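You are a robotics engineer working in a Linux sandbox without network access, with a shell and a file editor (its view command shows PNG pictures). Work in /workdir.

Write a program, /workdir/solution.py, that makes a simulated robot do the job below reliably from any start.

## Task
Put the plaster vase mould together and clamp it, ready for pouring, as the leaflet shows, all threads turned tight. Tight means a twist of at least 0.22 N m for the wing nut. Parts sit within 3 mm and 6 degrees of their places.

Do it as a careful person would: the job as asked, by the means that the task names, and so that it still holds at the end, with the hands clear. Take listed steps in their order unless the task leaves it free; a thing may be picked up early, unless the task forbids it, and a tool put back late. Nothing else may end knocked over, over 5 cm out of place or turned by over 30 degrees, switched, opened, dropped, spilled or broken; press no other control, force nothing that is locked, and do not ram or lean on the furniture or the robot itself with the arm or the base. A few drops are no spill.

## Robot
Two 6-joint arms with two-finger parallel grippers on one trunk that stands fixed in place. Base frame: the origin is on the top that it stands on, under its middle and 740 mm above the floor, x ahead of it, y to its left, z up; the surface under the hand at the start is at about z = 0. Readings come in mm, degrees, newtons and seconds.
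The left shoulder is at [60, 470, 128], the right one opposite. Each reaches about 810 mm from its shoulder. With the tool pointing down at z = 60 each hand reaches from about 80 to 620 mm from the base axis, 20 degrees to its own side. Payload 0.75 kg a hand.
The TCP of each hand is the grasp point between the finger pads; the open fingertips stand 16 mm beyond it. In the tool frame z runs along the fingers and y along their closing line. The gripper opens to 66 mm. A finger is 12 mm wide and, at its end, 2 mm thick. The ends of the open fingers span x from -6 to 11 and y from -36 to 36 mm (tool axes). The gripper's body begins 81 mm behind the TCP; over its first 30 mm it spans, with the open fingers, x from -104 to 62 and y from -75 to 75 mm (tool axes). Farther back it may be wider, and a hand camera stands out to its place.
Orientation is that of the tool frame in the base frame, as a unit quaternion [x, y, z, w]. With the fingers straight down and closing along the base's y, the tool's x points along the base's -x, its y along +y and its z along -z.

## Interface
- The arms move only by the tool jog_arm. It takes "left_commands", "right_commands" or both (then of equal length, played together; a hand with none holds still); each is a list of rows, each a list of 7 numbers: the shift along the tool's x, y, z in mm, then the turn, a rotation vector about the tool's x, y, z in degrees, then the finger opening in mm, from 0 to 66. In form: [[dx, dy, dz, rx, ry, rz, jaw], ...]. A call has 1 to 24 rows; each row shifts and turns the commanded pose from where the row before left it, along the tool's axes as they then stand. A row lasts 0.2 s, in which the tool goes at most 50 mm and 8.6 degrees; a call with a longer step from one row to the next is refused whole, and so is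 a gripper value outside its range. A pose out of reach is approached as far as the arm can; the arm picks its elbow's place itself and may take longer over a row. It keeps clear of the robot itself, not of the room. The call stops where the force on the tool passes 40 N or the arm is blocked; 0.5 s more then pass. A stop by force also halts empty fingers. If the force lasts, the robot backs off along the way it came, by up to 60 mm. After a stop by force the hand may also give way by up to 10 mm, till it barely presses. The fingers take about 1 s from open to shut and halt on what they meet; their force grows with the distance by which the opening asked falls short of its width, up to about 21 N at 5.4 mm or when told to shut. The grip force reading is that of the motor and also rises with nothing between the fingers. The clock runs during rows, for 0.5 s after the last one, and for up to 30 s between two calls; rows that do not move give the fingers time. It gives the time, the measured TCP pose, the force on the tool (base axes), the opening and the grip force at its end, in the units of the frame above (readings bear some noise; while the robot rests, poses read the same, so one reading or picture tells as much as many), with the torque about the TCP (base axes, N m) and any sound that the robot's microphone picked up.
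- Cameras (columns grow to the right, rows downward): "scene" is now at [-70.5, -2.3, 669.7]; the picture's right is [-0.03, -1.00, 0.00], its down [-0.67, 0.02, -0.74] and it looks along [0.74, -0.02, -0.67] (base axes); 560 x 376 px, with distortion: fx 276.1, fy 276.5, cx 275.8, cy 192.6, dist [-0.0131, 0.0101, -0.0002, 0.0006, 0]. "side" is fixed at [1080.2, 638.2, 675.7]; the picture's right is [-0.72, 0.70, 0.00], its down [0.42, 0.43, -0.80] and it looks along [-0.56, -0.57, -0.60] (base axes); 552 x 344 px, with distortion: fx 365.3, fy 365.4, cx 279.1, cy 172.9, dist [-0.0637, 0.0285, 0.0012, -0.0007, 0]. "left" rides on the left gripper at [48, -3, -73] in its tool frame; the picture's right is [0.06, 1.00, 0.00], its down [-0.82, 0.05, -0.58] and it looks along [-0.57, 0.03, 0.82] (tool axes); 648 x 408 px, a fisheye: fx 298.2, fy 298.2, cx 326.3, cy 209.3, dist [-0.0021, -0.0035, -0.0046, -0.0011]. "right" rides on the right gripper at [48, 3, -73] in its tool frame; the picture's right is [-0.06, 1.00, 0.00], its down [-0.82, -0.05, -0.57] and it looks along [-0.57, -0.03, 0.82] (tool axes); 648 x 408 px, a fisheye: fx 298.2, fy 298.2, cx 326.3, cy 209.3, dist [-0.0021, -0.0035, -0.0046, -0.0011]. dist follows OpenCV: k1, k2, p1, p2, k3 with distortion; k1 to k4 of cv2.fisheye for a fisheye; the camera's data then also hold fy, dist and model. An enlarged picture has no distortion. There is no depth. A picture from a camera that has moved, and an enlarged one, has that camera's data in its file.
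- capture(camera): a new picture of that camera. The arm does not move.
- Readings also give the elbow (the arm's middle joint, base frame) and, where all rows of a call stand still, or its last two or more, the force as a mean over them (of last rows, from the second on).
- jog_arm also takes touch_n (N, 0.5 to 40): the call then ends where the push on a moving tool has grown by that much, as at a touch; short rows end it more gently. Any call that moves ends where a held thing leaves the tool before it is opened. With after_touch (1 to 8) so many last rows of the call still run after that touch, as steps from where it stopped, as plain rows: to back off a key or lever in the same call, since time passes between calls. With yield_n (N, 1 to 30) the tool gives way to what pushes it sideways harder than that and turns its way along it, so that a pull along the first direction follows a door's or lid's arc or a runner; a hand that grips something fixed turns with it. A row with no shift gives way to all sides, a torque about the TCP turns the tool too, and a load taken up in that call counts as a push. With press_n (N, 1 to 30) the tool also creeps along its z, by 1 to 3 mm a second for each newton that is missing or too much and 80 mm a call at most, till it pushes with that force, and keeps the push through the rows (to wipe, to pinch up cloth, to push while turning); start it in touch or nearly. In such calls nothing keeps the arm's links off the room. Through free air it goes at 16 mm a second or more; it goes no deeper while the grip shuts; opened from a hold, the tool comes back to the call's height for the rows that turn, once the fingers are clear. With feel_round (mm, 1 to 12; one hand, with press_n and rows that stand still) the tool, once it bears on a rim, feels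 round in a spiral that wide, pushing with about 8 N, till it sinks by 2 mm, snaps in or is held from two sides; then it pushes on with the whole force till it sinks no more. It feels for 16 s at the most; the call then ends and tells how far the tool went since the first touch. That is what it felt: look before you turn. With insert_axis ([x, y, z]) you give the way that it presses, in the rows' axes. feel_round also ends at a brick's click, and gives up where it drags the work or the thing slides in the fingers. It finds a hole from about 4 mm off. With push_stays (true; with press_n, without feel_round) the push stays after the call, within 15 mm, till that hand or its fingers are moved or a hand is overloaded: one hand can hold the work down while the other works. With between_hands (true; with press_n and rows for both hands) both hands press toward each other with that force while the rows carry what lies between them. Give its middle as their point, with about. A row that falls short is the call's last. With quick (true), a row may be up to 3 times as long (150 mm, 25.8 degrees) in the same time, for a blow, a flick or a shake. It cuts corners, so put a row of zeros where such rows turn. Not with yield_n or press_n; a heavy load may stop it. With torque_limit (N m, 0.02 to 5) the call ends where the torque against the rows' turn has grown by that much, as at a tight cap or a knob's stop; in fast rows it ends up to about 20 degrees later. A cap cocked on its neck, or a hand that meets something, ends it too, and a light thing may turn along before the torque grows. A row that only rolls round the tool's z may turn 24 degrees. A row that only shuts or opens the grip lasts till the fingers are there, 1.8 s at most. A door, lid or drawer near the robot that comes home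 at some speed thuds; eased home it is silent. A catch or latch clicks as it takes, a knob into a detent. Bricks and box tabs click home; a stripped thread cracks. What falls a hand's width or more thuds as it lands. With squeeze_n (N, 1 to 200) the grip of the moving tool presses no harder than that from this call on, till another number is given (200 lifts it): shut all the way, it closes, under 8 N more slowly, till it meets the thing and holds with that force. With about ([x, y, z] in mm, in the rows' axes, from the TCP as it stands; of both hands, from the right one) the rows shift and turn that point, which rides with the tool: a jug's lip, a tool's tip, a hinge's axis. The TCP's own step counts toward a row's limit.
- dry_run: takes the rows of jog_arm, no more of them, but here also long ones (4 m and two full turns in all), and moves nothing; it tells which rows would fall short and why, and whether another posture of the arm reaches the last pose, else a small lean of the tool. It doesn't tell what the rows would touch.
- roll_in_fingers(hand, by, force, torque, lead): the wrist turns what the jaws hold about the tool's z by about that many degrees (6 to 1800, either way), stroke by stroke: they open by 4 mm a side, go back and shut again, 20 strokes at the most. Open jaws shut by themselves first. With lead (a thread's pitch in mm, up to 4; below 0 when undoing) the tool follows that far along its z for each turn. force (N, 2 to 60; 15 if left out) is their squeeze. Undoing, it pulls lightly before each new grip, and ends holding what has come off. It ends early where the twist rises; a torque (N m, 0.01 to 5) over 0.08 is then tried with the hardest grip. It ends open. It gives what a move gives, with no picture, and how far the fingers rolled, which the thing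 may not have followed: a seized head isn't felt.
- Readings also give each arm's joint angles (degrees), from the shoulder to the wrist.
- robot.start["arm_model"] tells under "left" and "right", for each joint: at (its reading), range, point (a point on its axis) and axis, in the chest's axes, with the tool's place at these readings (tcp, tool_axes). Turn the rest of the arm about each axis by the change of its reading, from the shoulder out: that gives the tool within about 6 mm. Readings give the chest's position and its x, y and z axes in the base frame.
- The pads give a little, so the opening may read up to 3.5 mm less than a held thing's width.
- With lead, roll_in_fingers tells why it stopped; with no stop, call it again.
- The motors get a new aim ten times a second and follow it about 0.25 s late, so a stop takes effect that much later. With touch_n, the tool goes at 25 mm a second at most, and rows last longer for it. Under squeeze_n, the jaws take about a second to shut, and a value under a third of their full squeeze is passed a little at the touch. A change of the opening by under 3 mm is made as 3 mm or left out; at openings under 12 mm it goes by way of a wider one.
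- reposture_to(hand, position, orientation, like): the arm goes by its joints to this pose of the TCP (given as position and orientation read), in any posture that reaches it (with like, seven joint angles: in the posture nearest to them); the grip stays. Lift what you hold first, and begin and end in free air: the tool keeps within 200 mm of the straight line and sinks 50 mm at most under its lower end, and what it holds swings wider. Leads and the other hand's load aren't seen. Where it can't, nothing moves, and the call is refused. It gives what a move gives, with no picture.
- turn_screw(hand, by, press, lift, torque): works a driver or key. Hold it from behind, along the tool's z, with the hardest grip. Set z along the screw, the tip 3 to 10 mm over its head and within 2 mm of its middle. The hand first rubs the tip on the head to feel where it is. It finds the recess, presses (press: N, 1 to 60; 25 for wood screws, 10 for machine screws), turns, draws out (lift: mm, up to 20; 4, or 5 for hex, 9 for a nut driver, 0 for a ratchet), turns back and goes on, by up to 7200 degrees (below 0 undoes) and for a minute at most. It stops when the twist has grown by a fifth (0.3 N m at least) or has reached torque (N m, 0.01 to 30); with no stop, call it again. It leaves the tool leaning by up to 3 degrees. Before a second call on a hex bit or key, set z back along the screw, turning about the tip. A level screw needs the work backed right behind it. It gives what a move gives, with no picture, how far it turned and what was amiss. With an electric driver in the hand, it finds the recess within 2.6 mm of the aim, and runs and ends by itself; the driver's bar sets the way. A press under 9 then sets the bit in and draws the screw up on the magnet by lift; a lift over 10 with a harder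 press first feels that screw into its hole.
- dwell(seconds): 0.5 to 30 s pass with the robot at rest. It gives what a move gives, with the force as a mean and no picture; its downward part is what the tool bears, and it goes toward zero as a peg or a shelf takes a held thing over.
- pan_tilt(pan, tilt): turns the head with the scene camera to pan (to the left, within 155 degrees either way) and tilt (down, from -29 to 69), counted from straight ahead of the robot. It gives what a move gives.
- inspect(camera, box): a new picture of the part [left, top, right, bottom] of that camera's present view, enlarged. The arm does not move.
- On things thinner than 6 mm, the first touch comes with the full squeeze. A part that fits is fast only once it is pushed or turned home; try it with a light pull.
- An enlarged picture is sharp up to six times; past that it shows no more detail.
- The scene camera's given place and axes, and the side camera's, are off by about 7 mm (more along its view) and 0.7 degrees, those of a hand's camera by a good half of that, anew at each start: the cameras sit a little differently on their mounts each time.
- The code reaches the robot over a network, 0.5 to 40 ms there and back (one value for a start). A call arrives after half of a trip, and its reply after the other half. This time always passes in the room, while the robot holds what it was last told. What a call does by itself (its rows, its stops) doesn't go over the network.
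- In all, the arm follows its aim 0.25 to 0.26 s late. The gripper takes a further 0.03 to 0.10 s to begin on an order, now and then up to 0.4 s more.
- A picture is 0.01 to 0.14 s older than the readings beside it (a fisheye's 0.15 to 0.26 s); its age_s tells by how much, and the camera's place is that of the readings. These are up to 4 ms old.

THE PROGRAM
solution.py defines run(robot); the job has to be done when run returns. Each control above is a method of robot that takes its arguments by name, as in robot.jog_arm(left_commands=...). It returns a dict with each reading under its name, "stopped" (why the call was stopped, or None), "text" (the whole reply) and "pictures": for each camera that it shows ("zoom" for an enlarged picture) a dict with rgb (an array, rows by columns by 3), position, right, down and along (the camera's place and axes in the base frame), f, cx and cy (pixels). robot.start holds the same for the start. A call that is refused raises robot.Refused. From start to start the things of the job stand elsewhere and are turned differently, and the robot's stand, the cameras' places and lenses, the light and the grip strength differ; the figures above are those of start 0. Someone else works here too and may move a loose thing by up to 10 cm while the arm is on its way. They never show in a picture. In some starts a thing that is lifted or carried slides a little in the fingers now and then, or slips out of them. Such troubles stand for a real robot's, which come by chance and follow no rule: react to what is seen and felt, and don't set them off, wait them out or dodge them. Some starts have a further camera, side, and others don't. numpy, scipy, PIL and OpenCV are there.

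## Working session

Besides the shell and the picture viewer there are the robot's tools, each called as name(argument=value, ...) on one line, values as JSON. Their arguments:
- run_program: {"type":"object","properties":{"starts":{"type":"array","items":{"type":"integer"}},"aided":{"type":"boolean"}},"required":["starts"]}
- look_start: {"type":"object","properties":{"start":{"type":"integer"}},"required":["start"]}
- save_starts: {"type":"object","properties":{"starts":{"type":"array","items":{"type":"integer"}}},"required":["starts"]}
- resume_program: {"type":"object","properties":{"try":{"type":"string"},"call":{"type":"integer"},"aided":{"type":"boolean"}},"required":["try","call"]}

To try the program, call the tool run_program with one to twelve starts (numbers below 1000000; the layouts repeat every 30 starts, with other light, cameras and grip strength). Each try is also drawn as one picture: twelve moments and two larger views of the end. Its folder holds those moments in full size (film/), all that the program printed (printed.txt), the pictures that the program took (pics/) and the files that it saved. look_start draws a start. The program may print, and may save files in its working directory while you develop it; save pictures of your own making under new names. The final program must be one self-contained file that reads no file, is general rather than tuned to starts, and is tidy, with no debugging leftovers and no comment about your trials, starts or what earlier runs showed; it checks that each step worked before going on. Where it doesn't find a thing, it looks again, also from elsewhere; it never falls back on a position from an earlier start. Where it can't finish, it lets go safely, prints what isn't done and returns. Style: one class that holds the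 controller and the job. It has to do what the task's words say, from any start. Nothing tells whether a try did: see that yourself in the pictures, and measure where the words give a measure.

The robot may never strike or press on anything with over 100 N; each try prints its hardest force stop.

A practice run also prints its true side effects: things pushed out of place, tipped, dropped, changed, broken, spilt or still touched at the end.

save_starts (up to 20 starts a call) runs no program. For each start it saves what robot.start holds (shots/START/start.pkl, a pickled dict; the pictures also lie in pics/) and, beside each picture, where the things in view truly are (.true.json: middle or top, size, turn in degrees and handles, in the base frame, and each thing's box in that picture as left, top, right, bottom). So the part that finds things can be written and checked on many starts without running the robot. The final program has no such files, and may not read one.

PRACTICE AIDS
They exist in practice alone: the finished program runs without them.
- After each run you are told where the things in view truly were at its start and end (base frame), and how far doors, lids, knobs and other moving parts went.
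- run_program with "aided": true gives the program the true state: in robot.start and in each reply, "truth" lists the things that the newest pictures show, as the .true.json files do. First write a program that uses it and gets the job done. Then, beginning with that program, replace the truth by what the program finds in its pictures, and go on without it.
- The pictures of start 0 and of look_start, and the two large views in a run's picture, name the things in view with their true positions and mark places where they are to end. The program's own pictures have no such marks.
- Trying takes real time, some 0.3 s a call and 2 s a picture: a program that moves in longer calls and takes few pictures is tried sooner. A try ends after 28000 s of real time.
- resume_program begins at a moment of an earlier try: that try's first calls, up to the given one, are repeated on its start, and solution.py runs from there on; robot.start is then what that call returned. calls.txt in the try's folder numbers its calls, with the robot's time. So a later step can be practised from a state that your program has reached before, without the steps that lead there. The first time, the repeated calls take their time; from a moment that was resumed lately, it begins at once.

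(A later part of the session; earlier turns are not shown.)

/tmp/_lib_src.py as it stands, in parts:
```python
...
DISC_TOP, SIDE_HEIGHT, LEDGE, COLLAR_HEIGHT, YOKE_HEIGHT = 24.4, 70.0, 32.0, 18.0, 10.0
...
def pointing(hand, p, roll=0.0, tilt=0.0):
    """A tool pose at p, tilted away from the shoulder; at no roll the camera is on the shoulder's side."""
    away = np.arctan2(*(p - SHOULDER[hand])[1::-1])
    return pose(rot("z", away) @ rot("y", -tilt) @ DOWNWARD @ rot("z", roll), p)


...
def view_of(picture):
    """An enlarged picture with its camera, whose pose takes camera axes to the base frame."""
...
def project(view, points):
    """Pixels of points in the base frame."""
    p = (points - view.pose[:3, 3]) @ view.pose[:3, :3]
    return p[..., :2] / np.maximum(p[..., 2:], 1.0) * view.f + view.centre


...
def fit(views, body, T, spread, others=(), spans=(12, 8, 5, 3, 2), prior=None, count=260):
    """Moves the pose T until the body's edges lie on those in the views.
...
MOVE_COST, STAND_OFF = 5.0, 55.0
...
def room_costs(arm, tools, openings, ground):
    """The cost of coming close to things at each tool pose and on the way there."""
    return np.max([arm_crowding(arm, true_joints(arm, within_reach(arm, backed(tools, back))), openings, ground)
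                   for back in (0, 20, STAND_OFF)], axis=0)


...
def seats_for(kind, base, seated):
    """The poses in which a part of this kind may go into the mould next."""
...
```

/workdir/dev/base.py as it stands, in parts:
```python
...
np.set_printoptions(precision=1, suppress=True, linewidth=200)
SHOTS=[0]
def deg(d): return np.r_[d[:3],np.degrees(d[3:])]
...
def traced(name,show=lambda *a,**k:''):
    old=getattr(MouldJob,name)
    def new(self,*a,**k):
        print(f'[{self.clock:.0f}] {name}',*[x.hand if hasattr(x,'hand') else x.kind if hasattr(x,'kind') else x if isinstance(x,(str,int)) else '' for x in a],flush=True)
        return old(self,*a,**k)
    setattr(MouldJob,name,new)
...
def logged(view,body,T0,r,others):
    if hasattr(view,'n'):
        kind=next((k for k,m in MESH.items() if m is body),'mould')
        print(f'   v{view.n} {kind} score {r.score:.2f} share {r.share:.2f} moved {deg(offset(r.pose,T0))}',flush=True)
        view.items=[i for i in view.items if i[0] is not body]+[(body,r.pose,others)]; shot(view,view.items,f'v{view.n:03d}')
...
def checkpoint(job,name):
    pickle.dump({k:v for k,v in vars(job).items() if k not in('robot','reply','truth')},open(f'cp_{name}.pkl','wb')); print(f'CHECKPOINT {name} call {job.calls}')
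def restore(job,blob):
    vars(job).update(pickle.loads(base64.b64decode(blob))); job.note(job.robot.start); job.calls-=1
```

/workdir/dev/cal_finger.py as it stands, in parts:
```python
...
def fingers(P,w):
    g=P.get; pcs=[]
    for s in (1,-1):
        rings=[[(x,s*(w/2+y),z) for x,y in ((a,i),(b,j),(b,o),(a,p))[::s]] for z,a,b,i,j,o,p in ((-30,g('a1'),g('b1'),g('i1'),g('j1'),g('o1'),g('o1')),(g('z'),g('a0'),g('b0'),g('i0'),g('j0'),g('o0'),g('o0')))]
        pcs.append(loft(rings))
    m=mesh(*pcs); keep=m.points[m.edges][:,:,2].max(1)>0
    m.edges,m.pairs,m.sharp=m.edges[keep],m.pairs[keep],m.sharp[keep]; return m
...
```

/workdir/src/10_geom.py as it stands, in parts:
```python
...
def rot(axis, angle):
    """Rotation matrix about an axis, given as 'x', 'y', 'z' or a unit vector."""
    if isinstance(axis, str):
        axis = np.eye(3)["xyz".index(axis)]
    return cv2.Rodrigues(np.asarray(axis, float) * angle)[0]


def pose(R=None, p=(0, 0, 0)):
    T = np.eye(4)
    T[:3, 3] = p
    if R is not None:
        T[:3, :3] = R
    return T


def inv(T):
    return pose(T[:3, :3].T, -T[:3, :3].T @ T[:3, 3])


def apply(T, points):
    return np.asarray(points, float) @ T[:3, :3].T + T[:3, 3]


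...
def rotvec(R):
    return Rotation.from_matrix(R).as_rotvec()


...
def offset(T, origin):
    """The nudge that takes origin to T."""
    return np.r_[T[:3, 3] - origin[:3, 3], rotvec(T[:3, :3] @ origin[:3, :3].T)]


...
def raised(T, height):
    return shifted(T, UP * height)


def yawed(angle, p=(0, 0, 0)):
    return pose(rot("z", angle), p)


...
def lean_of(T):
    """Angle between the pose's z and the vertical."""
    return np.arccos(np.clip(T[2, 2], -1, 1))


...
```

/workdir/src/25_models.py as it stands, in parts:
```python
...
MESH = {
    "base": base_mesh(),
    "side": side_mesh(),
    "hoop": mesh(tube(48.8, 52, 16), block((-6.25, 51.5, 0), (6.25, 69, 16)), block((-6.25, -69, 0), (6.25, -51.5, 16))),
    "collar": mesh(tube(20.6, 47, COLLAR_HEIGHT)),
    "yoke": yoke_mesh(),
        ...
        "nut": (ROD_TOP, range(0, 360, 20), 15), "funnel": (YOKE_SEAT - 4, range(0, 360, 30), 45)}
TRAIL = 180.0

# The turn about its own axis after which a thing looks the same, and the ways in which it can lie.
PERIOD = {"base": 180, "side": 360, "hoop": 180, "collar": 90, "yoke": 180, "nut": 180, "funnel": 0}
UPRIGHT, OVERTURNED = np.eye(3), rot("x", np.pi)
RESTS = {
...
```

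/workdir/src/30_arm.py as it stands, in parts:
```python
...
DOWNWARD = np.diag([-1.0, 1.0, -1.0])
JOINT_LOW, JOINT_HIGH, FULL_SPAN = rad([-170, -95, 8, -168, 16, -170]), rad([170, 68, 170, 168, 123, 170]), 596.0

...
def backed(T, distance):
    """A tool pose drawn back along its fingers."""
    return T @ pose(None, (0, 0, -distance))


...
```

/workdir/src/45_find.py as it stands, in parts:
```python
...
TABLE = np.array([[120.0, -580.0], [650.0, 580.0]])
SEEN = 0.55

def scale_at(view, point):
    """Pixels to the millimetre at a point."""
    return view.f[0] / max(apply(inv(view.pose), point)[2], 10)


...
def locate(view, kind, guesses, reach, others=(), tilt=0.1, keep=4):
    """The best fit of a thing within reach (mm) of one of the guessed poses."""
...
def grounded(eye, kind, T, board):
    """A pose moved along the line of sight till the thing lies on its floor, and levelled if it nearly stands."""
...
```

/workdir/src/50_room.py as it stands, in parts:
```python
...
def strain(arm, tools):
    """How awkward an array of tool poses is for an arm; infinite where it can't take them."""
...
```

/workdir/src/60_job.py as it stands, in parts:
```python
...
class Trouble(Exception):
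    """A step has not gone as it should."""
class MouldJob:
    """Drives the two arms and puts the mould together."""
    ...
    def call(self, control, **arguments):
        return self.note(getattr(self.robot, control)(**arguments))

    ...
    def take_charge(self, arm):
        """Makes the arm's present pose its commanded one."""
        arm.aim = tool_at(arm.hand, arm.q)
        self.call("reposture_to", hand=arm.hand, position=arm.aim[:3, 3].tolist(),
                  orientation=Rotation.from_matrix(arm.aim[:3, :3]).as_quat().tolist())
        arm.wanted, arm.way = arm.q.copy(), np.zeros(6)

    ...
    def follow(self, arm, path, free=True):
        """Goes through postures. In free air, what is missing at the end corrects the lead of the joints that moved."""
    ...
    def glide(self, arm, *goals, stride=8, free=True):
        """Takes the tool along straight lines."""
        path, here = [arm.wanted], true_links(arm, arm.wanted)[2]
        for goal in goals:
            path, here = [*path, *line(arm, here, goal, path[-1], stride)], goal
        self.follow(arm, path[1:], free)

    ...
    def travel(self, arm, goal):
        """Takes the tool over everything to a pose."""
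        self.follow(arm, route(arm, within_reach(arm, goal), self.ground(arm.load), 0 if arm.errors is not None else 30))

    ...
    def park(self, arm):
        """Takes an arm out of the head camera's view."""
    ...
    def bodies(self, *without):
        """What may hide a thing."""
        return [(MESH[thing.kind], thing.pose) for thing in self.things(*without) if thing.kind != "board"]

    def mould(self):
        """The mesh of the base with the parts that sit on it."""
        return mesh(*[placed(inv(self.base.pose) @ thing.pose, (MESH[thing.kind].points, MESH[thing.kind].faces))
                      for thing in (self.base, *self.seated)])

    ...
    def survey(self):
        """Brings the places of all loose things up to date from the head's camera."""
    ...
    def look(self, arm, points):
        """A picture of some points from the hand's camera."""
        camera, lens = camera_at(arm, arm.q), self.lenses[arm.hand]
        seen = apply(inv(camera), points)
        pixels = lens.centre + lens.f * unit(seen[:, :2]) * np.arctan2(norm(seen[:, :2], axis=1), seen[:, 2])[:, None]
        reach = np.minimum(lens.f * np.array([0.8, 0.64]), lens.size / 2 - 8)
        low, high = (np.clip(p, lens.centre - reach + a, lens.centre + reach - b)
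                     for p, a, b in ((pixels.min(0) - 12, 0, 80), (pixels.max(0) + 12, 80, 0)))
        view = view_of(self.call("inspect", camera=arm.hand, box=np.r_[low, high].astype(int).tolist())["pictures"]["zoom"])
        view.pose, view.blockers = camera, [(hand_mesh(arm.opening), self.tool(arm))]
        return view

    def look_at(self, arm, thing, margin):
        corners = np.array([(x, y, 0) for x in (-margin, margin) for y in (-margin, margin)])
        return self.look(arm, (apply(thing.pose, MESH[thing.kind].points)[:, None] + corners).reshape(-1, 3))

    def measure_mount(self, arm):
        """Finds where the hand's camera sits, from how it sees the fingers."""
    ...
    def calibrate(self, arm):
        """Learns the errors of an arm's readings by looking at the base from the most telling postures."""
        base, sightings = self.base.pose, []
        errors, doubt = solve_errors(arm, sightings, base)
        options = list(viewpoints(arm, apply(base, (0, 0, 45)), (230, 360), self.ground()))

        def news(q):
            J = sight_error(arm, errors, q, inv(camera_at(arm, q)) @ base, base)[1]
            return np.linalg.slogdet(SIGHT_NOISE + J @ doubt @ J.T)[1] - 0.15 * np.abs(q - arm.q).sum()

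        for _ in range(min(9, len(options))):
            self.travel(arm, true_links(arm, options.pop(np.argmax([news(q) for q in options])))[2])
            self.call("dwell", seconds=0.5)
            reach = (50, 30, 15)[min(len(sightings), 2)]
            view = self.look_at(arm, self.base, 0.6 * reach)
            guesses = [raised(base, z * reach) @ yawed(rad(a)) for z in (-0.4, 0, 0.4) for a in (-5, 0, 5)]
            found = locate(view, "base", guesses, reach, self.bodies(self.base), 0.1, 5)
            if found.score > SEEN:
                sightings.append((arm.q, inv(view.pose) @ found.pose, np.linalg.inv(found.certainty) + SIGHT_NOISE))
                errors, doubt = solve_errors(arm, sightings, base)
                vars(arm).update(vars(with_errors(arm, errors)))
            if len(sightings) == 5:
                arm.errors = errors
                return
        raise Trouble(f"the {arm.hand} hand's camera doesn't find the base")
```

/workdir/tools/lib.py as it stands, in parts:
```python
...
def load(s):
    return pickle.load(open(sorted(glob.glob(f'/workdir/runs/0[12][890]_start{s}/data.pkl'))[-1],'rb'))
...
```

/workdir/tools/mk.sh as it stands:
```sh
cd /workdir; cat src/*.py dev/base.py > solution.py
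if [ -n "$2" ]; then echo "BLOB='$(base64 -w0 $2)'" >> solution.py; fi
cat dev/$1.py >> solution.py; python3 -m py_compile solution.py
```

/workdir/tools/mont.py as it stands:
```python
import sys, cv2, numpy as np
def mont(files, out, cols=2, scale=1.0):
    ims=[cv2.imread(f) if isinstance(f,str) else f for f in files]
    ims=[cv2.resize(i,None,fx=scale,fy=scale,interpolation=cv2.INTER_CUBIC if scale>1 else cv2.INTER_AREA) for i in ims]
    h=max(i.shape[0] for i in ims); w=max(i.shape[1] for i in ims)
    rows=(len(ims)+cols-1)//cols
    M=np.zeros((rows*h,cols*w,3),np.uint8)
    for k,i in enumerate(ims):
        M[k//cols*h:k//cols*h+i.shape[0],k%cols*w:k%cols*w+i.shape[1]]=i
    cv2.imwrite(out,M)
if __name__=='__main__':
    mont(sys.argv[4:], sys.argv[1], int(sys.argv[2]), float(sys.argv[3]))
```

View /workdir/view/a.png

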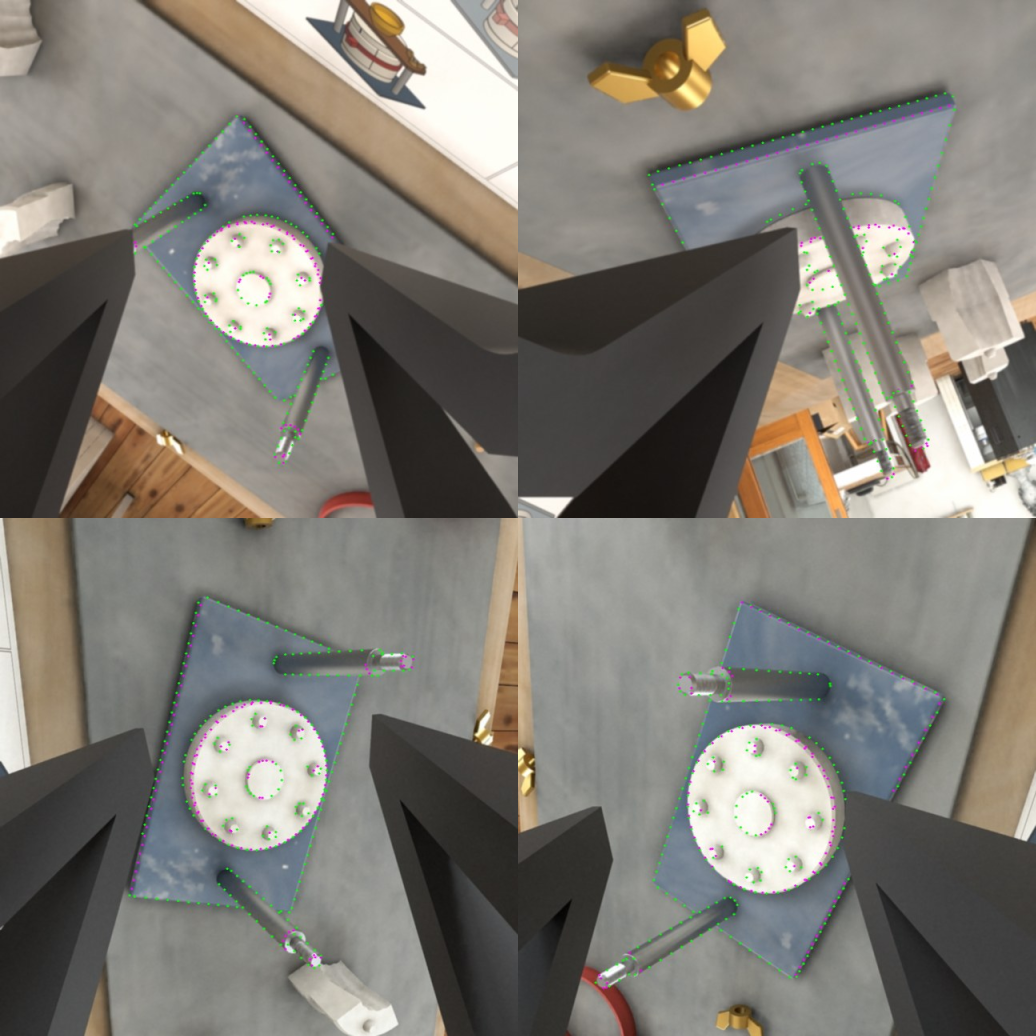

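```bash
cd /workdir && python3 - <<'E'
p='src/60_job.py'; s=open(p).read()
a=s.index('        reach = np.minimum(lens.f * np.array([0.8'); b=s.index('        view = view_of(self.call("inspect", camera=arm.hand, box=np.r_[low')
s=s[:a]+'''        most = np.minimum(lens.f * np.array([0.8, 0.64]), lens.size / 2 - 8)
        low, high = np.clip([pixels.min(0) - 12, pixels.max(0) + 12], lens.centre - most, lens.centre + most)
        half = np.clip((high - low) / 2, lens.f * np.arctan(65 / norm(seen, axis=1).mean()), most)
        middle = np.clip((low + high) / 2, lens.centre - most + half, lens.centre + most - half)
        low, high = middle - half, middle + half
'''+s[b:]
s=s.replace('''        base, sightings = self.base.pose, []
''','''        base, sightings, arm.jaw = self.base.pose, [], 66.0
''')
open(p,'w').write(s)
p='src/30_arm.py'; s=open(p).read()
s=s.replace("rad([-170, -95, 8, -168, 16, -170]), rad([170, 68, 170, 168, 123, 170])","rad([-165, -95, 8, -165, 16, -165]), rad([165, 68, 170, 165, 123, 165])")
open(p,'w').write(s)
p='src/25_models.py'; s=open(p).read()
s=s.replace('''TRAIL = 180.0
''','''TRAIL = 180.0
# The way into a seat, in the seat's axes: where the part is checked, and where it starts straight down.
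APPROACH = {"side": ((12, 0, 16), (1, 0, 9)), "hoop": ((0, 0, 50), (0, 0, 41)), "collar": ((0, 0, 18), (0, 0, 9)),
            "yoke": ((0, 0, 35), (0, 0, 28)), "nut": ((0, 0, 10), (0, 0, 3)), "funnel": ((0, 0, 26), (0, 0, 17))}
''')
open(p,'w').write(s)
E
cat > src/62_handle.py <<'E'

    def find_near(self, arm, thing, reach):
        """Corrects a loose thing's pose from the hand's camera; gives the pose as that camera sees it."""
        view = self.look_at(arm, thing, reach)
        middle = pose(None, apply(thing.pose, MESH[thing.kind].middle))
        turn = {"nut": 15, "side": 7}.get(thing.kind, 3)
        guesses = [middle @ yawed(rad(a), (0, 0, z)) @ inv(middle) @ thing.pose for z in (-4, 0, 4) for a in (-turn, 0, turn)]
        tilt = 0.2 if thing.kind == "nut" else 0.03
        found = locate(view, thing.kind, guesses, reach, self.bodies(thing, self.fixtures[1]), tilt)
        if found.score < NEAR_SEEN:
            raise Trouble(f"the {thing.kind} isn't where it was")
        thing.pose = grounded(view.pose[:3, 3], thing.kind, found.pose, self.board)
        return found.pose

    def find_held(self, arm, view):
        """Finds how the thing in a hand lies between the fingers."""
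        thing, tool = arm.load, self.tool(arm)
        pads, others = tool @ pose(None, (3, 0, 10)), self.bodies(thing)
        expected, best = tool @ inv(arm.grip.tool), Record(score=0.0)
        for slip, turn in ((0, 0), (3, 0), (0, 8), (0, -8), (6, 0), (0, 18), (0, -18), (0, 30), (0, -30), (0, 45), (0, -45)):
            guess = pads @ pose(rot("y", rad(turn)), (0, 0, slip)) @ inv(pads) @ expected
            best = max(best, track(view, MESH[thing.kind], guess, (3, 3, 3, 0.08, 0.08, 0.08), others), key=lambda found: found.score)
            if best.score > 0.65:
                break
        if best.score < NEAR_SEEN:
            raise Trouble(f"the {thing.kind} isn't seen in the hand")
        thing.pose, arm.grip.tool = best.pose, inv(best.pose) @ tool

    def held_points(self, arm):
        return apply(self.tool(arm) @ inv(arm.grip.tool), MESH[arm.load.kind].points)

    def find_mould(self, view):
        """The base's pose as a hand's camera sees it."""
        others = self.bodies(self.base, *self.seated)
        found = track(view, self.mould(), self.base.pose, (3, 3, 2, 0.008, 0.008, 0.02), others, 500)
        if found.score < NEAR_SEEN:
            raise Trouble("the mould isn't where it was")
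        return found.pose

    def check_over_mould(self, arm):
        """Measures the thing in the hand and the mould in one picture; gives the base's pose."""
        self.call("dwell", seconds=0.5)
        view = self.look(arm, np.vstack([self.held_points(arm), apply(self.base.pose, MESH["base"].points)]))
        self.find_held(arm, view)
        return self.find_mould(view)

    # ------------------------------------------------------------ handling

    def reach_for(self, thing, choose):
        """Brings a hand over a thing, as the move that choose gives asks; gives the move and the tool's pose for the grip."""
        move = None
        for _ in range(4):
            move = move or choose()
            if move is None:
                raise Trouble(f"no hand can take the {thing.kind} where it has to go")
            arm, before = move.arm, thing.pose
            for other in self.arms:
                if other is not arm:
                    self.park(other)
            arm.jaw = 66.0
            self.travel(arm, backed(thing.pose @ move.grip.tool, STAND_OFF))
            self.call("dwell", seconds=0.5)
            seen = self.find_near(arm, thing, 20)
            tools, ground = np.array([before, thing.pose]) @ move.grip.tool, self.ground(thing)
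            costs = strain(arm, tools) + room_costs(arm, tools, move.grip.opening, ground)
            if not costs[1] < costs[0] + 2.5:
                move = None
            elif norm(offset(tools[1], tools[0]) * (1, 1, 1, 50, 50, 50)) < 20:
                return move, seen @ move.grip.tool
        raise Trouble(f"the {thing.kind} can't be taken")

    def grasp(self, arm, goal, grip):
        arm.jaw = float(grip.opening)
        self.settle(arm, backed(goal, 22), 1.5)
        self.settle(arm, goal, 1.2, stride=6)
        self.set_jaw(arm, 0)
        if not -4.5 < arm.opening - grip.width < 4 or arm.opening < 0.8:
            self.let_go(arm, grip.opening)
            raise Trouble("the fingers have not closed on the thing")

    def pick(self, thing, goals):
        """Lifts a thing with the hand and the grip that suit its way to the goals."""
        move, goal = self.reach_for(thing, lambda: next_move(self.arms, thing.kind, thing.pose, goals, self.ground(thing), self.board))
        arm = move.arm
        self.grasp(arm, goal, move.grip)
        arm.load, arm.grip = thing, move.grip
        self.glide(arm, raised(goal, 25), stride=6, free=False)
        self.call("dwell", seconds=0.5)
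        self.find_held(arm, self.look(arm, self.held_points(arm)))
        return arm

    def let_go(self, arm, opening):
        """Eases off, opens the fingers and draws back."""
        arm.wanted, arm.way = arm.q.copy(), np.zeros(6)
        self.follow(arm, [arm.wanted.copy()], free=False)
        self.set_jaw(arm, opening)
        arm.load = None
        self.glide(arm, backed(self.tool(arm), STAND_OFF))

    def set_down(self, arm, target):
        """Puts what a hand holds on the board."""
        thing = arm.load
        self.travel(arm, raised(target, 25) @ arm.grip.tool)
        self.call("dwell", seconds=0.5)
        self.find_held(arm, self.look(arm, self.held_points(arm)))
        self.settle(arm, raised(target, 7) @ arm.grip.tool, 1.5)
        self.glide(arm, raised(target, -3.5) @ arm.grip.tool, stride=3, free=False)
        thing.pose = target
        self.let_go(arm, arm.grip.opening)

    def seat(self, arm, target):
        """Lowers the part in a hand into its seat and checks that it sits there."""
        thing, place = arm.load, inv(self.base.pose) @ target
        hover, entry = (place @ pose(None, shift) for shift in APPROACH[thing.kind])
        self.travel(arm, self.base.pose @ hover @ arm.grip.tool)
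        for _ in range(4):
            base = self.check_over_mould(arm)
            point = apply(inv(arm.grip.tool), MESH[thing.kind].middle * (1, 1, 0))
            self.settle(arm, base @ entry @ arm.grip.tool, 0.8, point, 4)
            self.glide(arm, raised(base @ place, -4) @ arm.grip.tool, stride=3, free=False)
            base = self.check_over_mould(arm)
            if misfit(thing.kind, thing.pose, base @ place) < 1:
                break
            self.glide(arm, base @ entry @ arm.grip.tool, base @ hover @ arm.grip.tool, stride=4)
        else:
            raise Trouble(f"the {thing.kind} doesn't go into its seat")
        self.let_go(arm, arm.grip.opening)
        self.call("dwell", seconds=0.5)
        view = self.look(arm, np.vstack([apply(thing.pose, MESH[thing.kind].points), apply(base, MESH["base"].points)]))
        base = self.find_mould(view)
        found = track(view, MESH[thing.kind], base @ place, (2, 2, 2, 0.04, 0.04, 0.04), self.bodies(thing))
        if found.score < NEAR_SEEN or misfit(thing.kind, found.pose, base @ place) > 1:
            raise Trouble(f"the {thing.kind} doesn't sit right")
        thing.pose = self.base.pose @ place
        self.loose = [other for other in self.loose if other is not thing]
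        self.seated.append(thing)

    def fit_part(self, kind):
        """Takes the handiest loose part of a kind into the mould, by way of the board if need be."""
        goals = seats_for(kind, self.base.pose, self.seated)
        moves = [(next_move(self.arms, kind, thing.pose, goals, self.ground(thing), self.board), thing)
                 for thing in self.loose if thing.kind == kind]
        if not any(move for move, _ in moves):
            raise Trouble(f"no {kind} is within reach")
        thing = min((pair for pair in moves if pair[0]), key=lambda pair: pair[0].cost)[1]
        for _ in range(6):
            arm = self.pick(thing, goals)
            move = next_move(self.arms, kind, thing.pose, goals, self.ground(thing), self.board, arm)
            if move is None:
                raise Trouble(f"the {kind} lies badly in the hand")
            if move.last:
                return self.seat(arm, move.target)
            self.set_down(arm, move.target)
        raise Trouble(f"the {kind} doesn't come right")
E
cat >> src/45_find.py <<'E'


def track(view, body, T, spread, others, count=300):
    """Fits a body that lies within a few millimetres of a pose."""
    scale = scale_at(view, apply(T, body.middle))
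    spans = [max(int(reach * scale), 3) for reach in (5, 3.5, 2.5, 1.5, 1, 0.6)]
    return fit([view], body, T, spread, others, spans, count=count)


def misfit(kind, T, seat):
    """How far a part is from its seat; under 1 it sits."""
    middle = MESH[kind].middle
    shift, turn = apply(T, middle) - apply(seat, middle), rotvec(T[:3, :3] @ seat[:3, :3].T)
    return max(norm(shift[:2]) / 2.5, abs(shift[2]) / 2, norm(turn[:2]) / rad(3.5), abs(turn[2]) / rad(4.5) * (PERIOD[kind] > 0))
E
sed -i 's/^SEEN = 0.55/SEEN, NEAR_SEEN = 0.55, 0.4/' src/45_find.py
cat >> dev/base.py <<'E'
_track=track
def track(view,body,T,spread,others,*a,**k):
    r=_track(view,body,T,spread,others,*a,**k); logged(view,body,T,r,others); return r
_misfit=misfit
def misfit(kind,T,seat):
    m=_misfit(kind,T,seat); M=pose(None,MESH[kind].middle); print(f'   misfit {m:.2f}',deg(offset(inv(seat@M)@T@M,np.eye(4)))); return m
_settle=MouldJob.settle
def settle(self,arm,goal,within=0.8,point=(3,0,10),stride=8):
    c=self.calls; _settle(self,arm,goal,within,point,stride); print(f'   settle {self.calls-c} calls, left',apply(self.tool(arm),point)-apply(goal,point))
MouldJob.settle=settle
_setjaw=MouldJob.set_jaw
def set_jaw(self,arm,o,**k):
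    _setjaw(self,arm,o,**k)
    if o==0: print('   closed',arm.opening,self.reply[arm.hand+'_grasp_force'])
MouldJob.set_jaw=set_jaw
_next=next_move
def next_move(arms,kind,start,*a):
    t=time.time(); m=_next(arms,kind,start,*a)
    print('   plan',kind,m and f'{m.arm.hand} cost {m.cost:.1f} n{m.count} lean {np.degrees(np.pi-lean_of(start@m.grip.tool)):.0f}/{np.degrees(np.pi-lean_of(m.target@m.grip.tool)):.0f} w{m.grip.width:.0f} at {m.grip.tool[:3,3]} to {m.target[:3,3]}',f'{time.time()-t:.1f}s'); return m
def begin(robot):
    job=MouldJob(robot)
    if 'BLOB' in globals():
        restore(job,BLOB); return job
    for arm in job.arms: job.take_charge(arm)
    job.survey()
    for arm in job.arms:
        job.measure_mount(arm); job.calibrate(arm); job.park(arm)
    checkpoint(job,'cal'); return job
E
cat > dev/t6.py <<'E'
for n in ('survey','calibrate','seat','set_down','grasp','let_go'): traced(n)
def run(robot):
    job=begin(robot)
    for k in range(len(job.seated),4):
        job.fit_part(job.ORDER[k]); checkpoint(job,k)
E
sh tools/mk.sh t6 runs/022_start7/cp_cal.pkl; tail -2 runs/022_start7/calls.txt
```

```text
63 127.4 s jog_arm
64 130.3 s jog_arm
```

resume_program(try="022_start7", call=64, aided=true)

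```text
start 7: the program crashed; ended at 197 s after 56 calls; force stops 0; side effects: mould side is still touched; picture: runs/023_start7/film.png
truly, at the start (base frame, mm): mould base middle [401.0, 14.0, 81.0], turned -105.0 degrees; plaster mould side middle [359.0, -247.0, 50.0], turned -55.0 degrees; plaster mould side middle [479.0, -173.0, 50.0], turned -109.0 degrees; plaster mould side middle [389.0, -329.0, 50.0], turned -71.0 degrees; plaster mould side middle [479.0, -323.0, 50.0], turned -36.0 degrees; mould hoop middle [555.0, 256.0, 20.0], turned -93.0 degrees; plaster mould collar middle [596.0, 449.0, 21.0], turned -44.0 degrees; wooden yoke middle [327.0, 328.0, 29.0], turned 91.0 degrees; slip funnel middle [410.0, 404.0, 41.0], turned 91.0 degrees; wing nut middle [637.0, 42.0, 8.0], turned 132.0 degrees; wing nut middle [399.0, 182.0, 21.0], turned -173.0 degrees; vase mould leaflet middle [161.0, 85.0, 133.0], turned 92.0 degrees; mould ware board middle [458.0, 60.0, 16.0], turned 91.0 degrees
truly, at the end (base frame, mm): mould base middle [401.0, 14.0, 81.0], turned -105.0 degrees; plaster mould side middle [359.0, -246.0, 50.0], turned -55.0 degrees; plaster mould side middle [479.0, -173.0, 50.0], turned -109.0 degrees; plaster mould side middle [389.0, -329.0, 50.0], turned -71.0 degrees; plaster mould side middle [425.0, -24.0, 93.0], turned -59.0 degrees; mould hoop middle [555.0, 256.0, 20.0], turned -93.0 degrees; plaster mould collar middle [596.0, 449.0, 21.0], turned -44.0 degrees; wooden yoke middle [327.0, 328.0, 29.0], turned 91.0 degrees; slip funnel middle [410.0, 405.0, 41.0], turned 91.0 degrees; wing nut middle [637.0, 42.0, 8.0], turned 132.0 degrees; wing nut middle [396.0, 182.0, 20.0], turned -173.0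 degrees; mould ware board middle [458.0, 60.0, 16.0], turned 91.0 degrees; vase mould leaflet middle [161.0, 85.0, 133.0], turned 92.0 degrees
settle 5 calls, left [0.8 1.5 0.2]
   settle 3 calls, left [ 0.6  0.9 -0.1]
   closed 26.4 31.4
   v2 side score 0.80 share 0.70 moved [-1.  -0.9 -0.8  0.1  1.1 -0.7]
   plan side right cost 1.1 n1 lean 14/16 w26 at [34.3  1.6 72.9] to [415.1  11.2  36.4] 0.0s
[149] seat right 
   v3 side score 0.81 share 0.70 moved [-0.1 -0.1 -0.   0.   0.   0. ]
   v3 mould score 0.60 share 0.69 moved [-0.7 -0.3 -0.  -0.   0.1 -0.2]
   settle 5 calls, left [-0.4  1.3 -0.5]
   v4 side score 0.80 share 0.71 moved [-1.2 -1.  -0.1 -0.7  0.9  0.3]
   v4 mould score 0.58 share 0.60 moved [-0.6 -0.1  0.3  0.   0.2 -0.2]
   misfit 1.89 [ 0.3 -0.1  3.8 -0.3 -0.1  0.4]
   v5 side score 0.79 share 0.70 moved [ 0.1  0.6  0.3  0.5 -0.1 -0. ]
   v5 mould score 0.60 share 0.68 moved [-0.9  0.3 -0.4  0.1  0.2 -0.1]
   settle 3 calls, left [-0.4 -0.2  0.2]
   v6 side score 0.81 share 0.71 moved [-0.9 -1.1 -0.3 -0.9  0.7  0.1]
   v6 mould score 0.61 share 0.61 moved [-0.4 -0.7  1.2 -0.   0.2  0.1]
   misfit 1.40 [-0.4 -0.2  2.8 -0.3 -0.1 -0.1]
   v7 side score 0.79 share 0.70 moved [ 0.1  0.6  0.3  0.5 -0.1 -0. ]
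   v7 mould score 0.58 share 0.70 moved [-0.3  0.3 -0.   0.1  0.  -0.1]
   settle 2 calls, left [-0.3  0.2  0. ]
   v8 side score 0.85 share 0.70 moved [-2.  -1.3 -0.1 -1.   1.6  0.2]
   v8 mould score 0.60 share 0.60 moved [-0.3 -0.8  0.9  0.   0.2  0.1]
   misfit 3.69 [-1.6  3.6  7.4 -0.2 -0.1  0.3]
   v9 side score 0.80 share 0.71 moved [-0.2 -0.   0.1 -0.   0.1  0. ]
   v9 mould score 0.56 share 0.72 moved [-0.7  0.2 -0.3  0.2  0.2 -0. ]
   settle 5 calls, left [ 0.3 -0.1 -1.2]
   v10 side score 0.86 share 0.71 moved [-2.  -2.  -0.4 -1.6  1.7  0.2]
   v10 mould score 0.58 share 0.60 moved [-0.3 -0.6  1.  -0.1  0.3  0.2]
   misfit 1.33 [-0.3  0.5  2.7 -1.3 -0.3 -0.3]
Traceback (most recent call last):
  File "solution.py", line 1596, in run
    job.fit_part(job.ORDER[k]); checkpoint(job,k)
    ~~~~~~~~~~~~^^^^^^^^^^^^^^
  File "solution.py", line 1511, in fit_part
    return self.seat(arm, move.target)
           ~~~~~~~~~^^^^^^^^^^^^^^^^^^
  File "solution.py", line 1532, in new
    return old(self,*a,**k)
  File "solution.py", line 1485, in seat
    raise Trouble(f"the {thing.kind} doesn't go into its seat")
<run_path>.Trouble: the side doesn't go into its seat
```

```bash
cd /workdir && head -8 runs/023_start7/printed.txt; python3 tools/mont.py view/a.png 2 0.75 runs/023_start7/v003.jpg runs/023_start7/v006.jpg; cat > dev/g.py <<'E'
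import sys; sys.path.insert(0,'/workdir/tools')
from lib import *
for i in range(3,11):
    D=pickle.load(open(f'runs/023_start7/v{i:03d}.pkl','rb')); print(i,D['tool'][:3,3],[ (t['centre'],t['yaw'],t.get('tilt')) for t in D['truth'] if t['centre'][2]>55 and 'side' in t['name']])
E
python3 dev/g.py
```

```text
   plan side right cost 1.5 n1 lean 15/15 w26 at [35.2  0.6 71.5] to [415.1  11.2  36.4] 0.0s
   plan side right cost 1.5 n1 lean 15/15 w26 at [35.2  0.6 71.5] to [415.1  11.2  36.4] 0.0s
   plan side right cost 1.5 n1 lean 15/15 w26 at [35.2  0.6 71.5] to [415.1  11.2  36.4] 0.0s
   plan side right cost 1.5 n1 lean 15/15 w26 at [35.2  0.6 71.5] to [415.1  11.2  36.4] 0.0s
   plan side right cost 1.5 n1 lean 15/15 w26 at [35.2  0.6 71.5] to [415.1  11.2  36.4] 0.0s
   v1 side score 0.74 share 0.75 moved [ 1.7  0.  -0.2 -0.5 -0.  -0.1]
[136] grasp right  
   settle 5 calls, left [0.8 1.5 0.2]
3 [438.31 -26.07 123.03] [([423.0, -22.0, 90.0], -60.0, 0)]
4 [433.41 -17.99 113.31] [([418.0, -14.0, 80.0], -59.0, 0)]
5 [438.28 -27.94 125.62] [([423.0, -24.0, 92.0], -59.0, 1)]
6 [433.27 -17.82 113.31] [([418.0, -14.0, 80.0], -59.0, 0)]
7 [438.75 -30.27 125.33] [([423.0, -27.0, 92.0], -59.0, 1)]
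8 [435.88 -15.24 117.58] [([420.0, -11.0, 84.0], -59.0, 0)]
9 [441.44 -27.95 125.01] [([426.0, -24.0, 92.0], -59.0, 1)]
10 [434.41 -17.13 113.04] [([418.0, -14.0, 79.0], -59.0, 1)]
```

View /workdir/view/a.png

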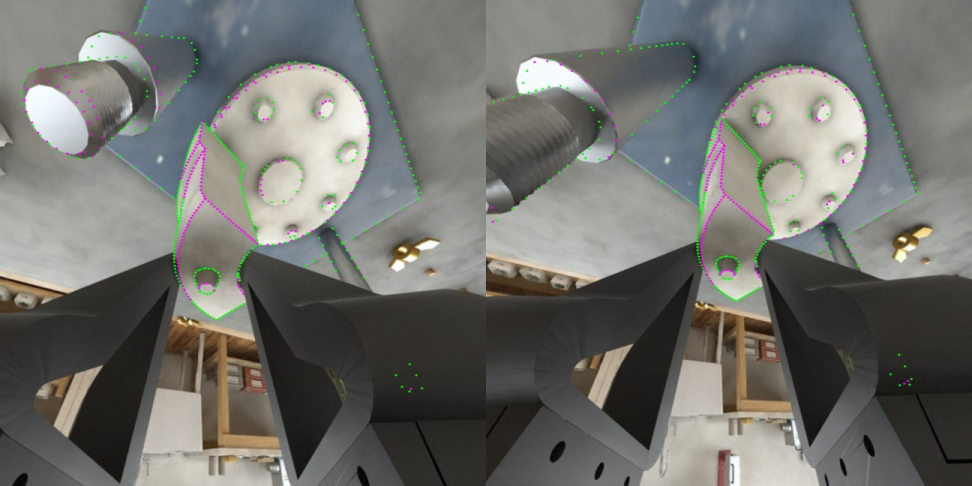

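```bash
cd /workdir && cat >> dev/base.py <<'E'
def true_of(job,word,near):
    c=[t for t in job.truth if t['name'].endswith(word)]
    t=min(c,key=lambda t:norm(np.array(t['centre'])-near)) if c else None
    return t and (t['centre'],t['yaw'],t.get('tilt'))
E
cat > dev/t7.py <<'E'
def seat(self,arm,target):
    thing, place = arm.load, inv(self.base.pose) @ target
    hover, entry = (place @ pose(None, shift) for shift in APPROACH[thing.kind])
    self.travel(arm, self.base.pose @ hover @ arm.grip.tool)
    base = self.check_over_mould(arm)
    self.settle(arm, base @ entry @ arm.grip.tool, 0.8, (3,0,10), 4)
    G=base@place@arm.grip.tool
    for z in (7,5,3,1,-1,-3,-5,-8,-11,-14,-18,-22):
        self.glide(arm, raised(G,z), stride=3, free=False); self.call('dwell',seconds=.5); r=self.reply
        self.call('inspect',camera='right',box=[200,100,450,300])
        print(z,deg(offset(self.tool(arm),G)),'dq',np.degrees(arm.wanted-arm.q)*10,r['right_mean force'],r['right_opening'],true_of(self,'side',G[:3,3]))
    self.check_over_mould(arm)
    self.let_go(arm,arm.grip.opening)
MouldJob.seat=seat
def run(robot):
    job=begin(robot); job.fit_part('side')
E
sed -i "s/^    t=time.time(); m=_next(arms,kind,start,\*a)/    t=time.time(); m=_next(arms,kind,start,*a)\n    if len(a)<4 and m and time.time()-t<3 and not VERBOSE: return m/; s/^SHOTS=\[0\]/SHOTS=[0]; VERBOSE=False/" dev/base.py
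sh tools/mk.sh t7 runs/022_start7/cp_cal.pkl
```

```text
(no output)
```

resume_program(try="022_start7", call=64, aided=true)

```text
start 7: the program ran to its end; ended at 193 s after 66 calls; force stops 0; side effects: none; picture: runs/024_start7/film.png
truly, at the start (base frame, mm): mould base middle [401.0, 14.0, 81.0], turned -105.0 degrees; plaster mould side middle [359.0, -247.0, 50.0], turned -55.0 degrees; plaster mould side middle [479.0, -173.0, 50.0], turned -109.0 degrees; plaster mould side middle [389.0, -329.0, 50.0], turned -71.0 degrees; plaster mould side middle [479.0, -323.0, 50.0], turned -36.0 degrees; mould hoop middle [555.0, 256.0, 20.0], turned -93.0 degrees; plaster mould collar middle [596.0, 449.0, 21.0], turned -44.0 degrees; wooden yoke middle [327.0, 328.0, 29.0], turned 91.0 degrees; slip funnel middle [410.0, 404.0, 41.0], turned 91.0 degrees; wing nut middle [637.0, 42.0, 8.0], turned 132.0 degrees; wing nut middle [399.0, 182.0, 21.0], turned -173.0 degrees; vase mould leaflet middle [161.0, 85.0, 133.0], turned 92.0 degrees; mould ware board middle [458.0, 60.0, 16.0], turned 91.0 degrees
truly, at the end (base frame, mm): mould base middle [401.0, 14.0, 81.0], turned -104.0 degrees; plaster mould side middle [359.0, -246.0, 50.0], turned -55.0 degrees; plaster mould side middle [479.0, -172.0, 50.0], turned -109.0 degrees; plaster mould side middle [389.0, -329.0, 50.0], turned -71.0 degrees; plaster mould side middle [418.0, -12.0, 79.0], turned -59.0 degrees; mould hoop middle [555.0, 256.0, 20.0], turned -93.0 degrees; plaster mould collar middle [596.0, 449.0, 21.0], turned -44.0 degrees; wooden yoke middle [327.0, 328.0, 29.0], turned 91.0 degrees; slip funnel middle [410.0, 405.0, 41.0], turned 91.0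 degrees; wing nut middle [637.0, 42.0, 8.0], turned 132.0 degrees; wing nut middle [397.0, 182.0, 20.0], turned -173.0 degrees; mould ware board middle [458.0, 61.0, 16.0], turned 91.0 degrees; vase mould leaflet middle [161.0, 85.0, 133.0], turned 92.0 degrees
   v1 side score 0.75 share 0.75 moved [ 1.7  0.  -0.2 -0.5 -0.  -0.1]
   settle 5 calls, left [1.7 0.4 1.5]
   settle 4 calls, left [-0.1  0.1 -0.6]
   closed 26.4 32.0
   v2 side score 0.78 share 0.70 moved [-0.7 -0.4  0.6  0.9  0.6  1.1]
   plan side right cost 1.5 n1 lean 14/15 w26 at [34.3  1.1 71.5] to [415.1  11.2  36.4] 0.0s
   v3 side score 0.83 share 0.70 moved [-0.1  0.1  0.1  0.1  0.   0.1]
   v3 mould score 0.59 share 0.73 moved [-0.6  0.   0.1  0.1  0.2 -0.2]
   settle 5 calls, left [-0.1  0.2 -0.1]
7 [ 0.4 -0.7  8.2  0.1  0.1 -0. ] dq [ 1.3  1.7 -0.7 -1.  -0.1 -0.1] [11.08, 15.01, 0.61] 26.4 ([418.0, -15.0, 84.0], -60.0, 1)
5 [ 0.3 -0.2  7.2  0.3 -0.1  0. ] dq [ 0.9  2.6 -1.  -0.9  1.1 -0.6] [10.41, 13.69, 0.64] 26.4 ([418.0, -14.0, 83.0], -59.0, 1)
3 [ 0.2  0.1  7.5  0.4 -0.1  0. ] dq [ 0.7  3.1  1.8 -0.9 -1.5  1.4] [8.75, 11.47, 0.62] 26.4 ([418.0, -14.0, 83.0], -59.0, 1)
1 [-0.5 -0.7  3.8  0.2 -0.1  0.2] dq [ 0.3  4.7 -3.3  0.   0.6  2. ] [-0.74, -1.9, 7.58] 26.4 ([417.0, -15.0, 80.0], -59.0, 1)
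-1 [-0.3 -0.6  3.8  0.2 -0.2  0.2] dq [ 0.1  5.1 -1.  -0.  -1.5  1.8] [3.41, 4.25, 11.57] 26.0 ([418.0, -15.0, 80.0], -59.0, 0)
-3 [-0.1 -0.3  3.7  0.3 -0.3  0.3] dq [ 0.1  5.6  2.1 -0.  -3.7  2. ] [2.06, 3.0, 12.29] 26.0 ([418.0, -14.0, 80.0], -59.0, 0)
-5 [ 0.2 -0.2  4.   0.3 -0.4  0.3] dq [-0.   5.9  5.2  1.  -6.4  1.8] [1.5, 1.79, 12.73] 26.0 ([418.0, -14.0, 80.0], -59.0, 0)
-8 [ 0.3 -0.2  4.1  0.5 -0.6  0.2] dq [ 0.1  9.3  5.   1.  -6.2  3.4] [-1.45, -2.82, 12.93] 26.4 ([418.0, -14.0, 80.0], -59.0, 0)
-11 [ 0.5  0.3  4.   0.9 -0.8  0.2] dq [ 0.1 12.4  4.6  0.9 -4.8  2.6] [1.16, 1.86, 16.97] 26.4 ([418.0, -14.0, 80.0], -59.0, 1)
-14 [ 0.7  0.8  4.   1.  -1.   0.3] dq [-0.4 13.5  7.9  2.  -7.3  2.2] [0.58, 0.68, 18.0] 26.4 ([418.0, -14.0, 79.0], -59.0, 1)
-18 [ 1.   1.4  3.9  1.4 -1.3  0.3] dq [-0.4 17.7  6.9  0.7 -5.3  3.1] [0.04, 0.94, 19.86] 26.4 ([418.0, -13.0, 79.0], -59.0, 1)
-22 [ 1.5  2.5  3.2  1.7 -1.7  0.2] dq [-1.2 19.9  8.1  2.9 -3.8  0.4] [-0.7, -0.89, 22.17] 26.7 ([419.0, -12.0, 79.0], -59.0, 3)
   v4 side score 0.54 share 0.69 moved [-1.6  0.2  0.  -0.3  1.8  0.3]
   v4 side score 0.52 share 0.70 moved [-1.7 -0.3  1.9 -0.5  2.  -0.4]
   v4 side score 0.76 share 0.70 moved [ 2.2 -1.7 -0.9 -0.8 -3.4  0.4]
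   v4 mould score 0.61 share 0.58 moved [-0.3 -0.2  0.2 -0.1  0.1 -0.4]
```

```bash
cd /workdir && tail -1 runs/024_start7/calls.txt; cat > dev/t8.py <<'E'
def run(robot):
    job=begin(robot); arm=job.arms[1]; job.take_charge(arm); job.park(arm)
    v=view_of(job.call('capture',camera='scene')['pictures']['scene']); p=project(v,job.base.pose[:3,3]+[10,-10,50])
    job.call('inspect',camera='scene',box=[int(x) for x in (p[0]-40,p[1]-27,p[0]+40,p[1]+27)])
    arm.jaw=66.
    job.loose=[t for t in job.loose if not(t.kind=='side' and norm(t.pose[:2,3]-(460,-308))<20)]
    job.seated=[Record(kind='side',pose=job.base.pose@yawed(rad(-135),(0,0,DISC_TOP)))]
    c=job.base.pose[:3,3]+[0,0,30]
    T=pointing('right',c+[-70,-110,70],np.pi*0,rad(60)); 
    job.travel(arm,raised(T,30)); job.call('dwell',seconds=.5); v=job.look(arm,c[None]+[[0,0,0],[0,0,50]]); job.find_mould(v)
E
sh tools/mk.sh t8 runs/022_start7/cp_cal.pkl
```

```text
130 192.9 s jog_arm
```

resume_program(try="024_start7", call=130, aided=true)

```text
start 7: the program ran to its end; ended at 215 s after 10 calls; force stops 0; side effects: none; picture: runs/025_start7/film.png
truly, at the start (base frame, mm): mould base middle [401.0, 14.0, 81.0], turned -105.0 degrees; plaster mould side middle [359.0, -247.0, 50.0], turned -55.0 degrees; plaster mould side middle [479.0, -173.0, 50.0], turned -109.0 degrees; plaster mould side middle [389.0, -329.0, 50.0], turned -71.0 degrees; plaster mould side middle [479.0, -323.0, 50.0], turned -36.0 degrees; mould hoop middle [555.0, 256.0, 20.0], turned -93.0 degrees; plaster mould collar middle [596.0, 449.0, 21.0], turned -44.0 degrees; wooden yoke middle [327.0, 328.0, 29.0], turned 91.0 degrees; slip funnel middle [410.0, 404.0, 41.0], turned 91.0 degrees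; wing nut middle [637.0, 42.0, 8.0], turned 132.0 degrees; wing nut middle [399.0, 182.0, 21.0], turned -173.0 degrees; vase mould leaflet middle [161.0, 85.0, 133.0], turned 92.0 degrees; mould ware board middle [458.0, 60.0, 16.0], turned 91.0 degrees
truly, at the end (base frame, mm): mould base middle [401.0, 14.0, 81.0], turned -104.0 degrees; plaster mould side middle [359.0, -246.0, 50.0], turned -55.0 degrees; plaster mould side middle [479.0, -172.0, 50.0], turned -109.0 degrees; plaster mould side middle [389.0, -329.0, 50.0], turned -71.0 degrees; plaster mould side middle [418.0, -12.0, 79.0], turned -59.0 degrees; mould hoop middle [555.0, 256.0, 20.0], turned -93.0 degrees; plaster mould collar middle [596.0, 449.0, 21.0], turned -44.0 degrees; wooden yoke middle [327.0, 328.0, 29.0], turned 91.0 degrees; slip funnel middle [410.0, 405.0, 41.0], turned 91.0 degrees; wing nut middle [637.0, 42.0, 8.0], turned 132.0 degrees; wing nut middle [397.0, 182.0, 20.0], turned -173.0 degrees; mould ware board middle [458.0, 61.0, 16.0], turned 91.0 degrees; vase mould leaflet middle [161.0, 85.0, 133.0], turned 92.0 degrees
   v1 mould score 0.42 share 0.50 moved [ 0.9  0.2  0.7 -0.3  0.1 -0.1]
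```

```bash
cd /workdir; d=$(ls -d runs/025_*); ls $d $d/pics
```

```text
runs/025_start7:
calls.txt
film
film.png
pics
printed.txt
solution.py
v001.jpg
v001.pkl

runs/025_start7/pics:
161_scene.json
161_scene.png
162_zoom.json
162_zoom.png
168_zoom.json
168_zoom.png
```

```bash
cd /workdir && python3 tools/mont.py view/a.png 2 0.9 runs/025_start7/pics/162_zoom.png runs/025_start7/v001.jpg
```

```text
(no output)
```

View /workdir/view/a.png

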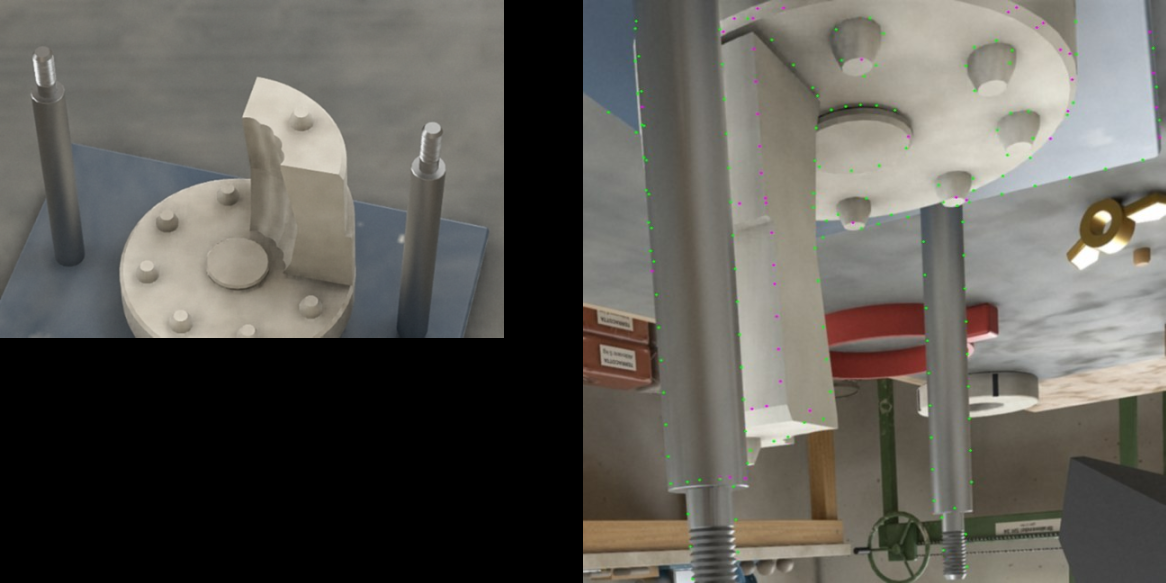

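```bash
cd /workdir && for d in runs/00[2-9]* runs/01[0-7]*; do echo -n "$d:$(ls $d/pics 2>/dev/null | wc -l) "; done; ls pics | head -30 | tr '\n' ' '; python3 - <<'E'
import json
t=json.load(open('/workdir/shots/7/pics/000_scene.true.json'))
print({k:v for k,v in t.items() if k!='things'}); print(t['things'][0]); print(t['things'][1])
E
ls runs/004_start0/pics runs/005_start0/pics runs/002_start1/pics | tr '\n' ' '
```

```text
runs/002_start1:8 runs/004_start0:30 runs/005_start0:16 runs/006_start0:78 runs/007_start0:108 runs/008_start0:8 runs/009_start0:112 runs/009_start15:112 runs/009_start3:112 runs/010_start3:54 runs/010_start9:46 runs/011_start3:8 runs/012_start3:58 runs/013_start6:24 runs/014_start0:8 runs/014_start3:8 runs/015_start0:8 runs/015_start3:8 runs/016_start15:8 runs/016_start3:8 runs/017_start0:18 runs/017_start13:18 runs/017_start23:18 runs/017_start6:18 {'time_s': 0.0}
{'name': 'mould base', 'centre': [401.0, 14.0, 81.0], 'size': [200.0, 130.0, 138.0], 'yaw': -105.0, 'tilt': 0, 'foot_top_z': [12.0, 150.0], 'box': [227, 159, 309, 225]}
{'name': 'plaster mould side', 'centre': [359.0, -247.0, 50.0], 'size': [35.0, 72.0, 76.0], 'yaw': -55.0, 'tilt': 0, 'foot_top_z': [12.0, 88.0], 'box': [356, 187, 382, 220]}
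runs/002_start1/pics: 000_left.json 000_left.png 000_right.json 000_right.png 000_scene.json 000_scene.png 000_side.json 000_side.png  runs/004_start0/pics: 000_left.json 000_left.png 000_right.json 000_right.png 000_scene.json 000_scene.png 000_side.json 000_side.png 001_zoom.json 001_zoom.png 002_zoom.json 002_zoom.png 003_zoom.json 003_zoom.png 004_zoom.json 004_zoom.png 005_zoom.json 005_zoom.png 006_zoom.json 006_zoom.png 007_zoom.json 007_zoom.png 008_zoom.json 008_zoom.png 009_zoom.json 009_zoom.png 010_zoom.json 010_zoom.png 011_left.json 011_left.png  runs/005_start0/pics: 000_left.json 000_left.png 000_right.json 000_right.png 000_scene.json 000_scene.png 000_side.json 000_side.png 102_zoom.json 102_zoom.png 103_zoom.json 103_zoom.png 104_zoom.json 104_zoom.png 105_zoom.json 105_zoom.png 
```

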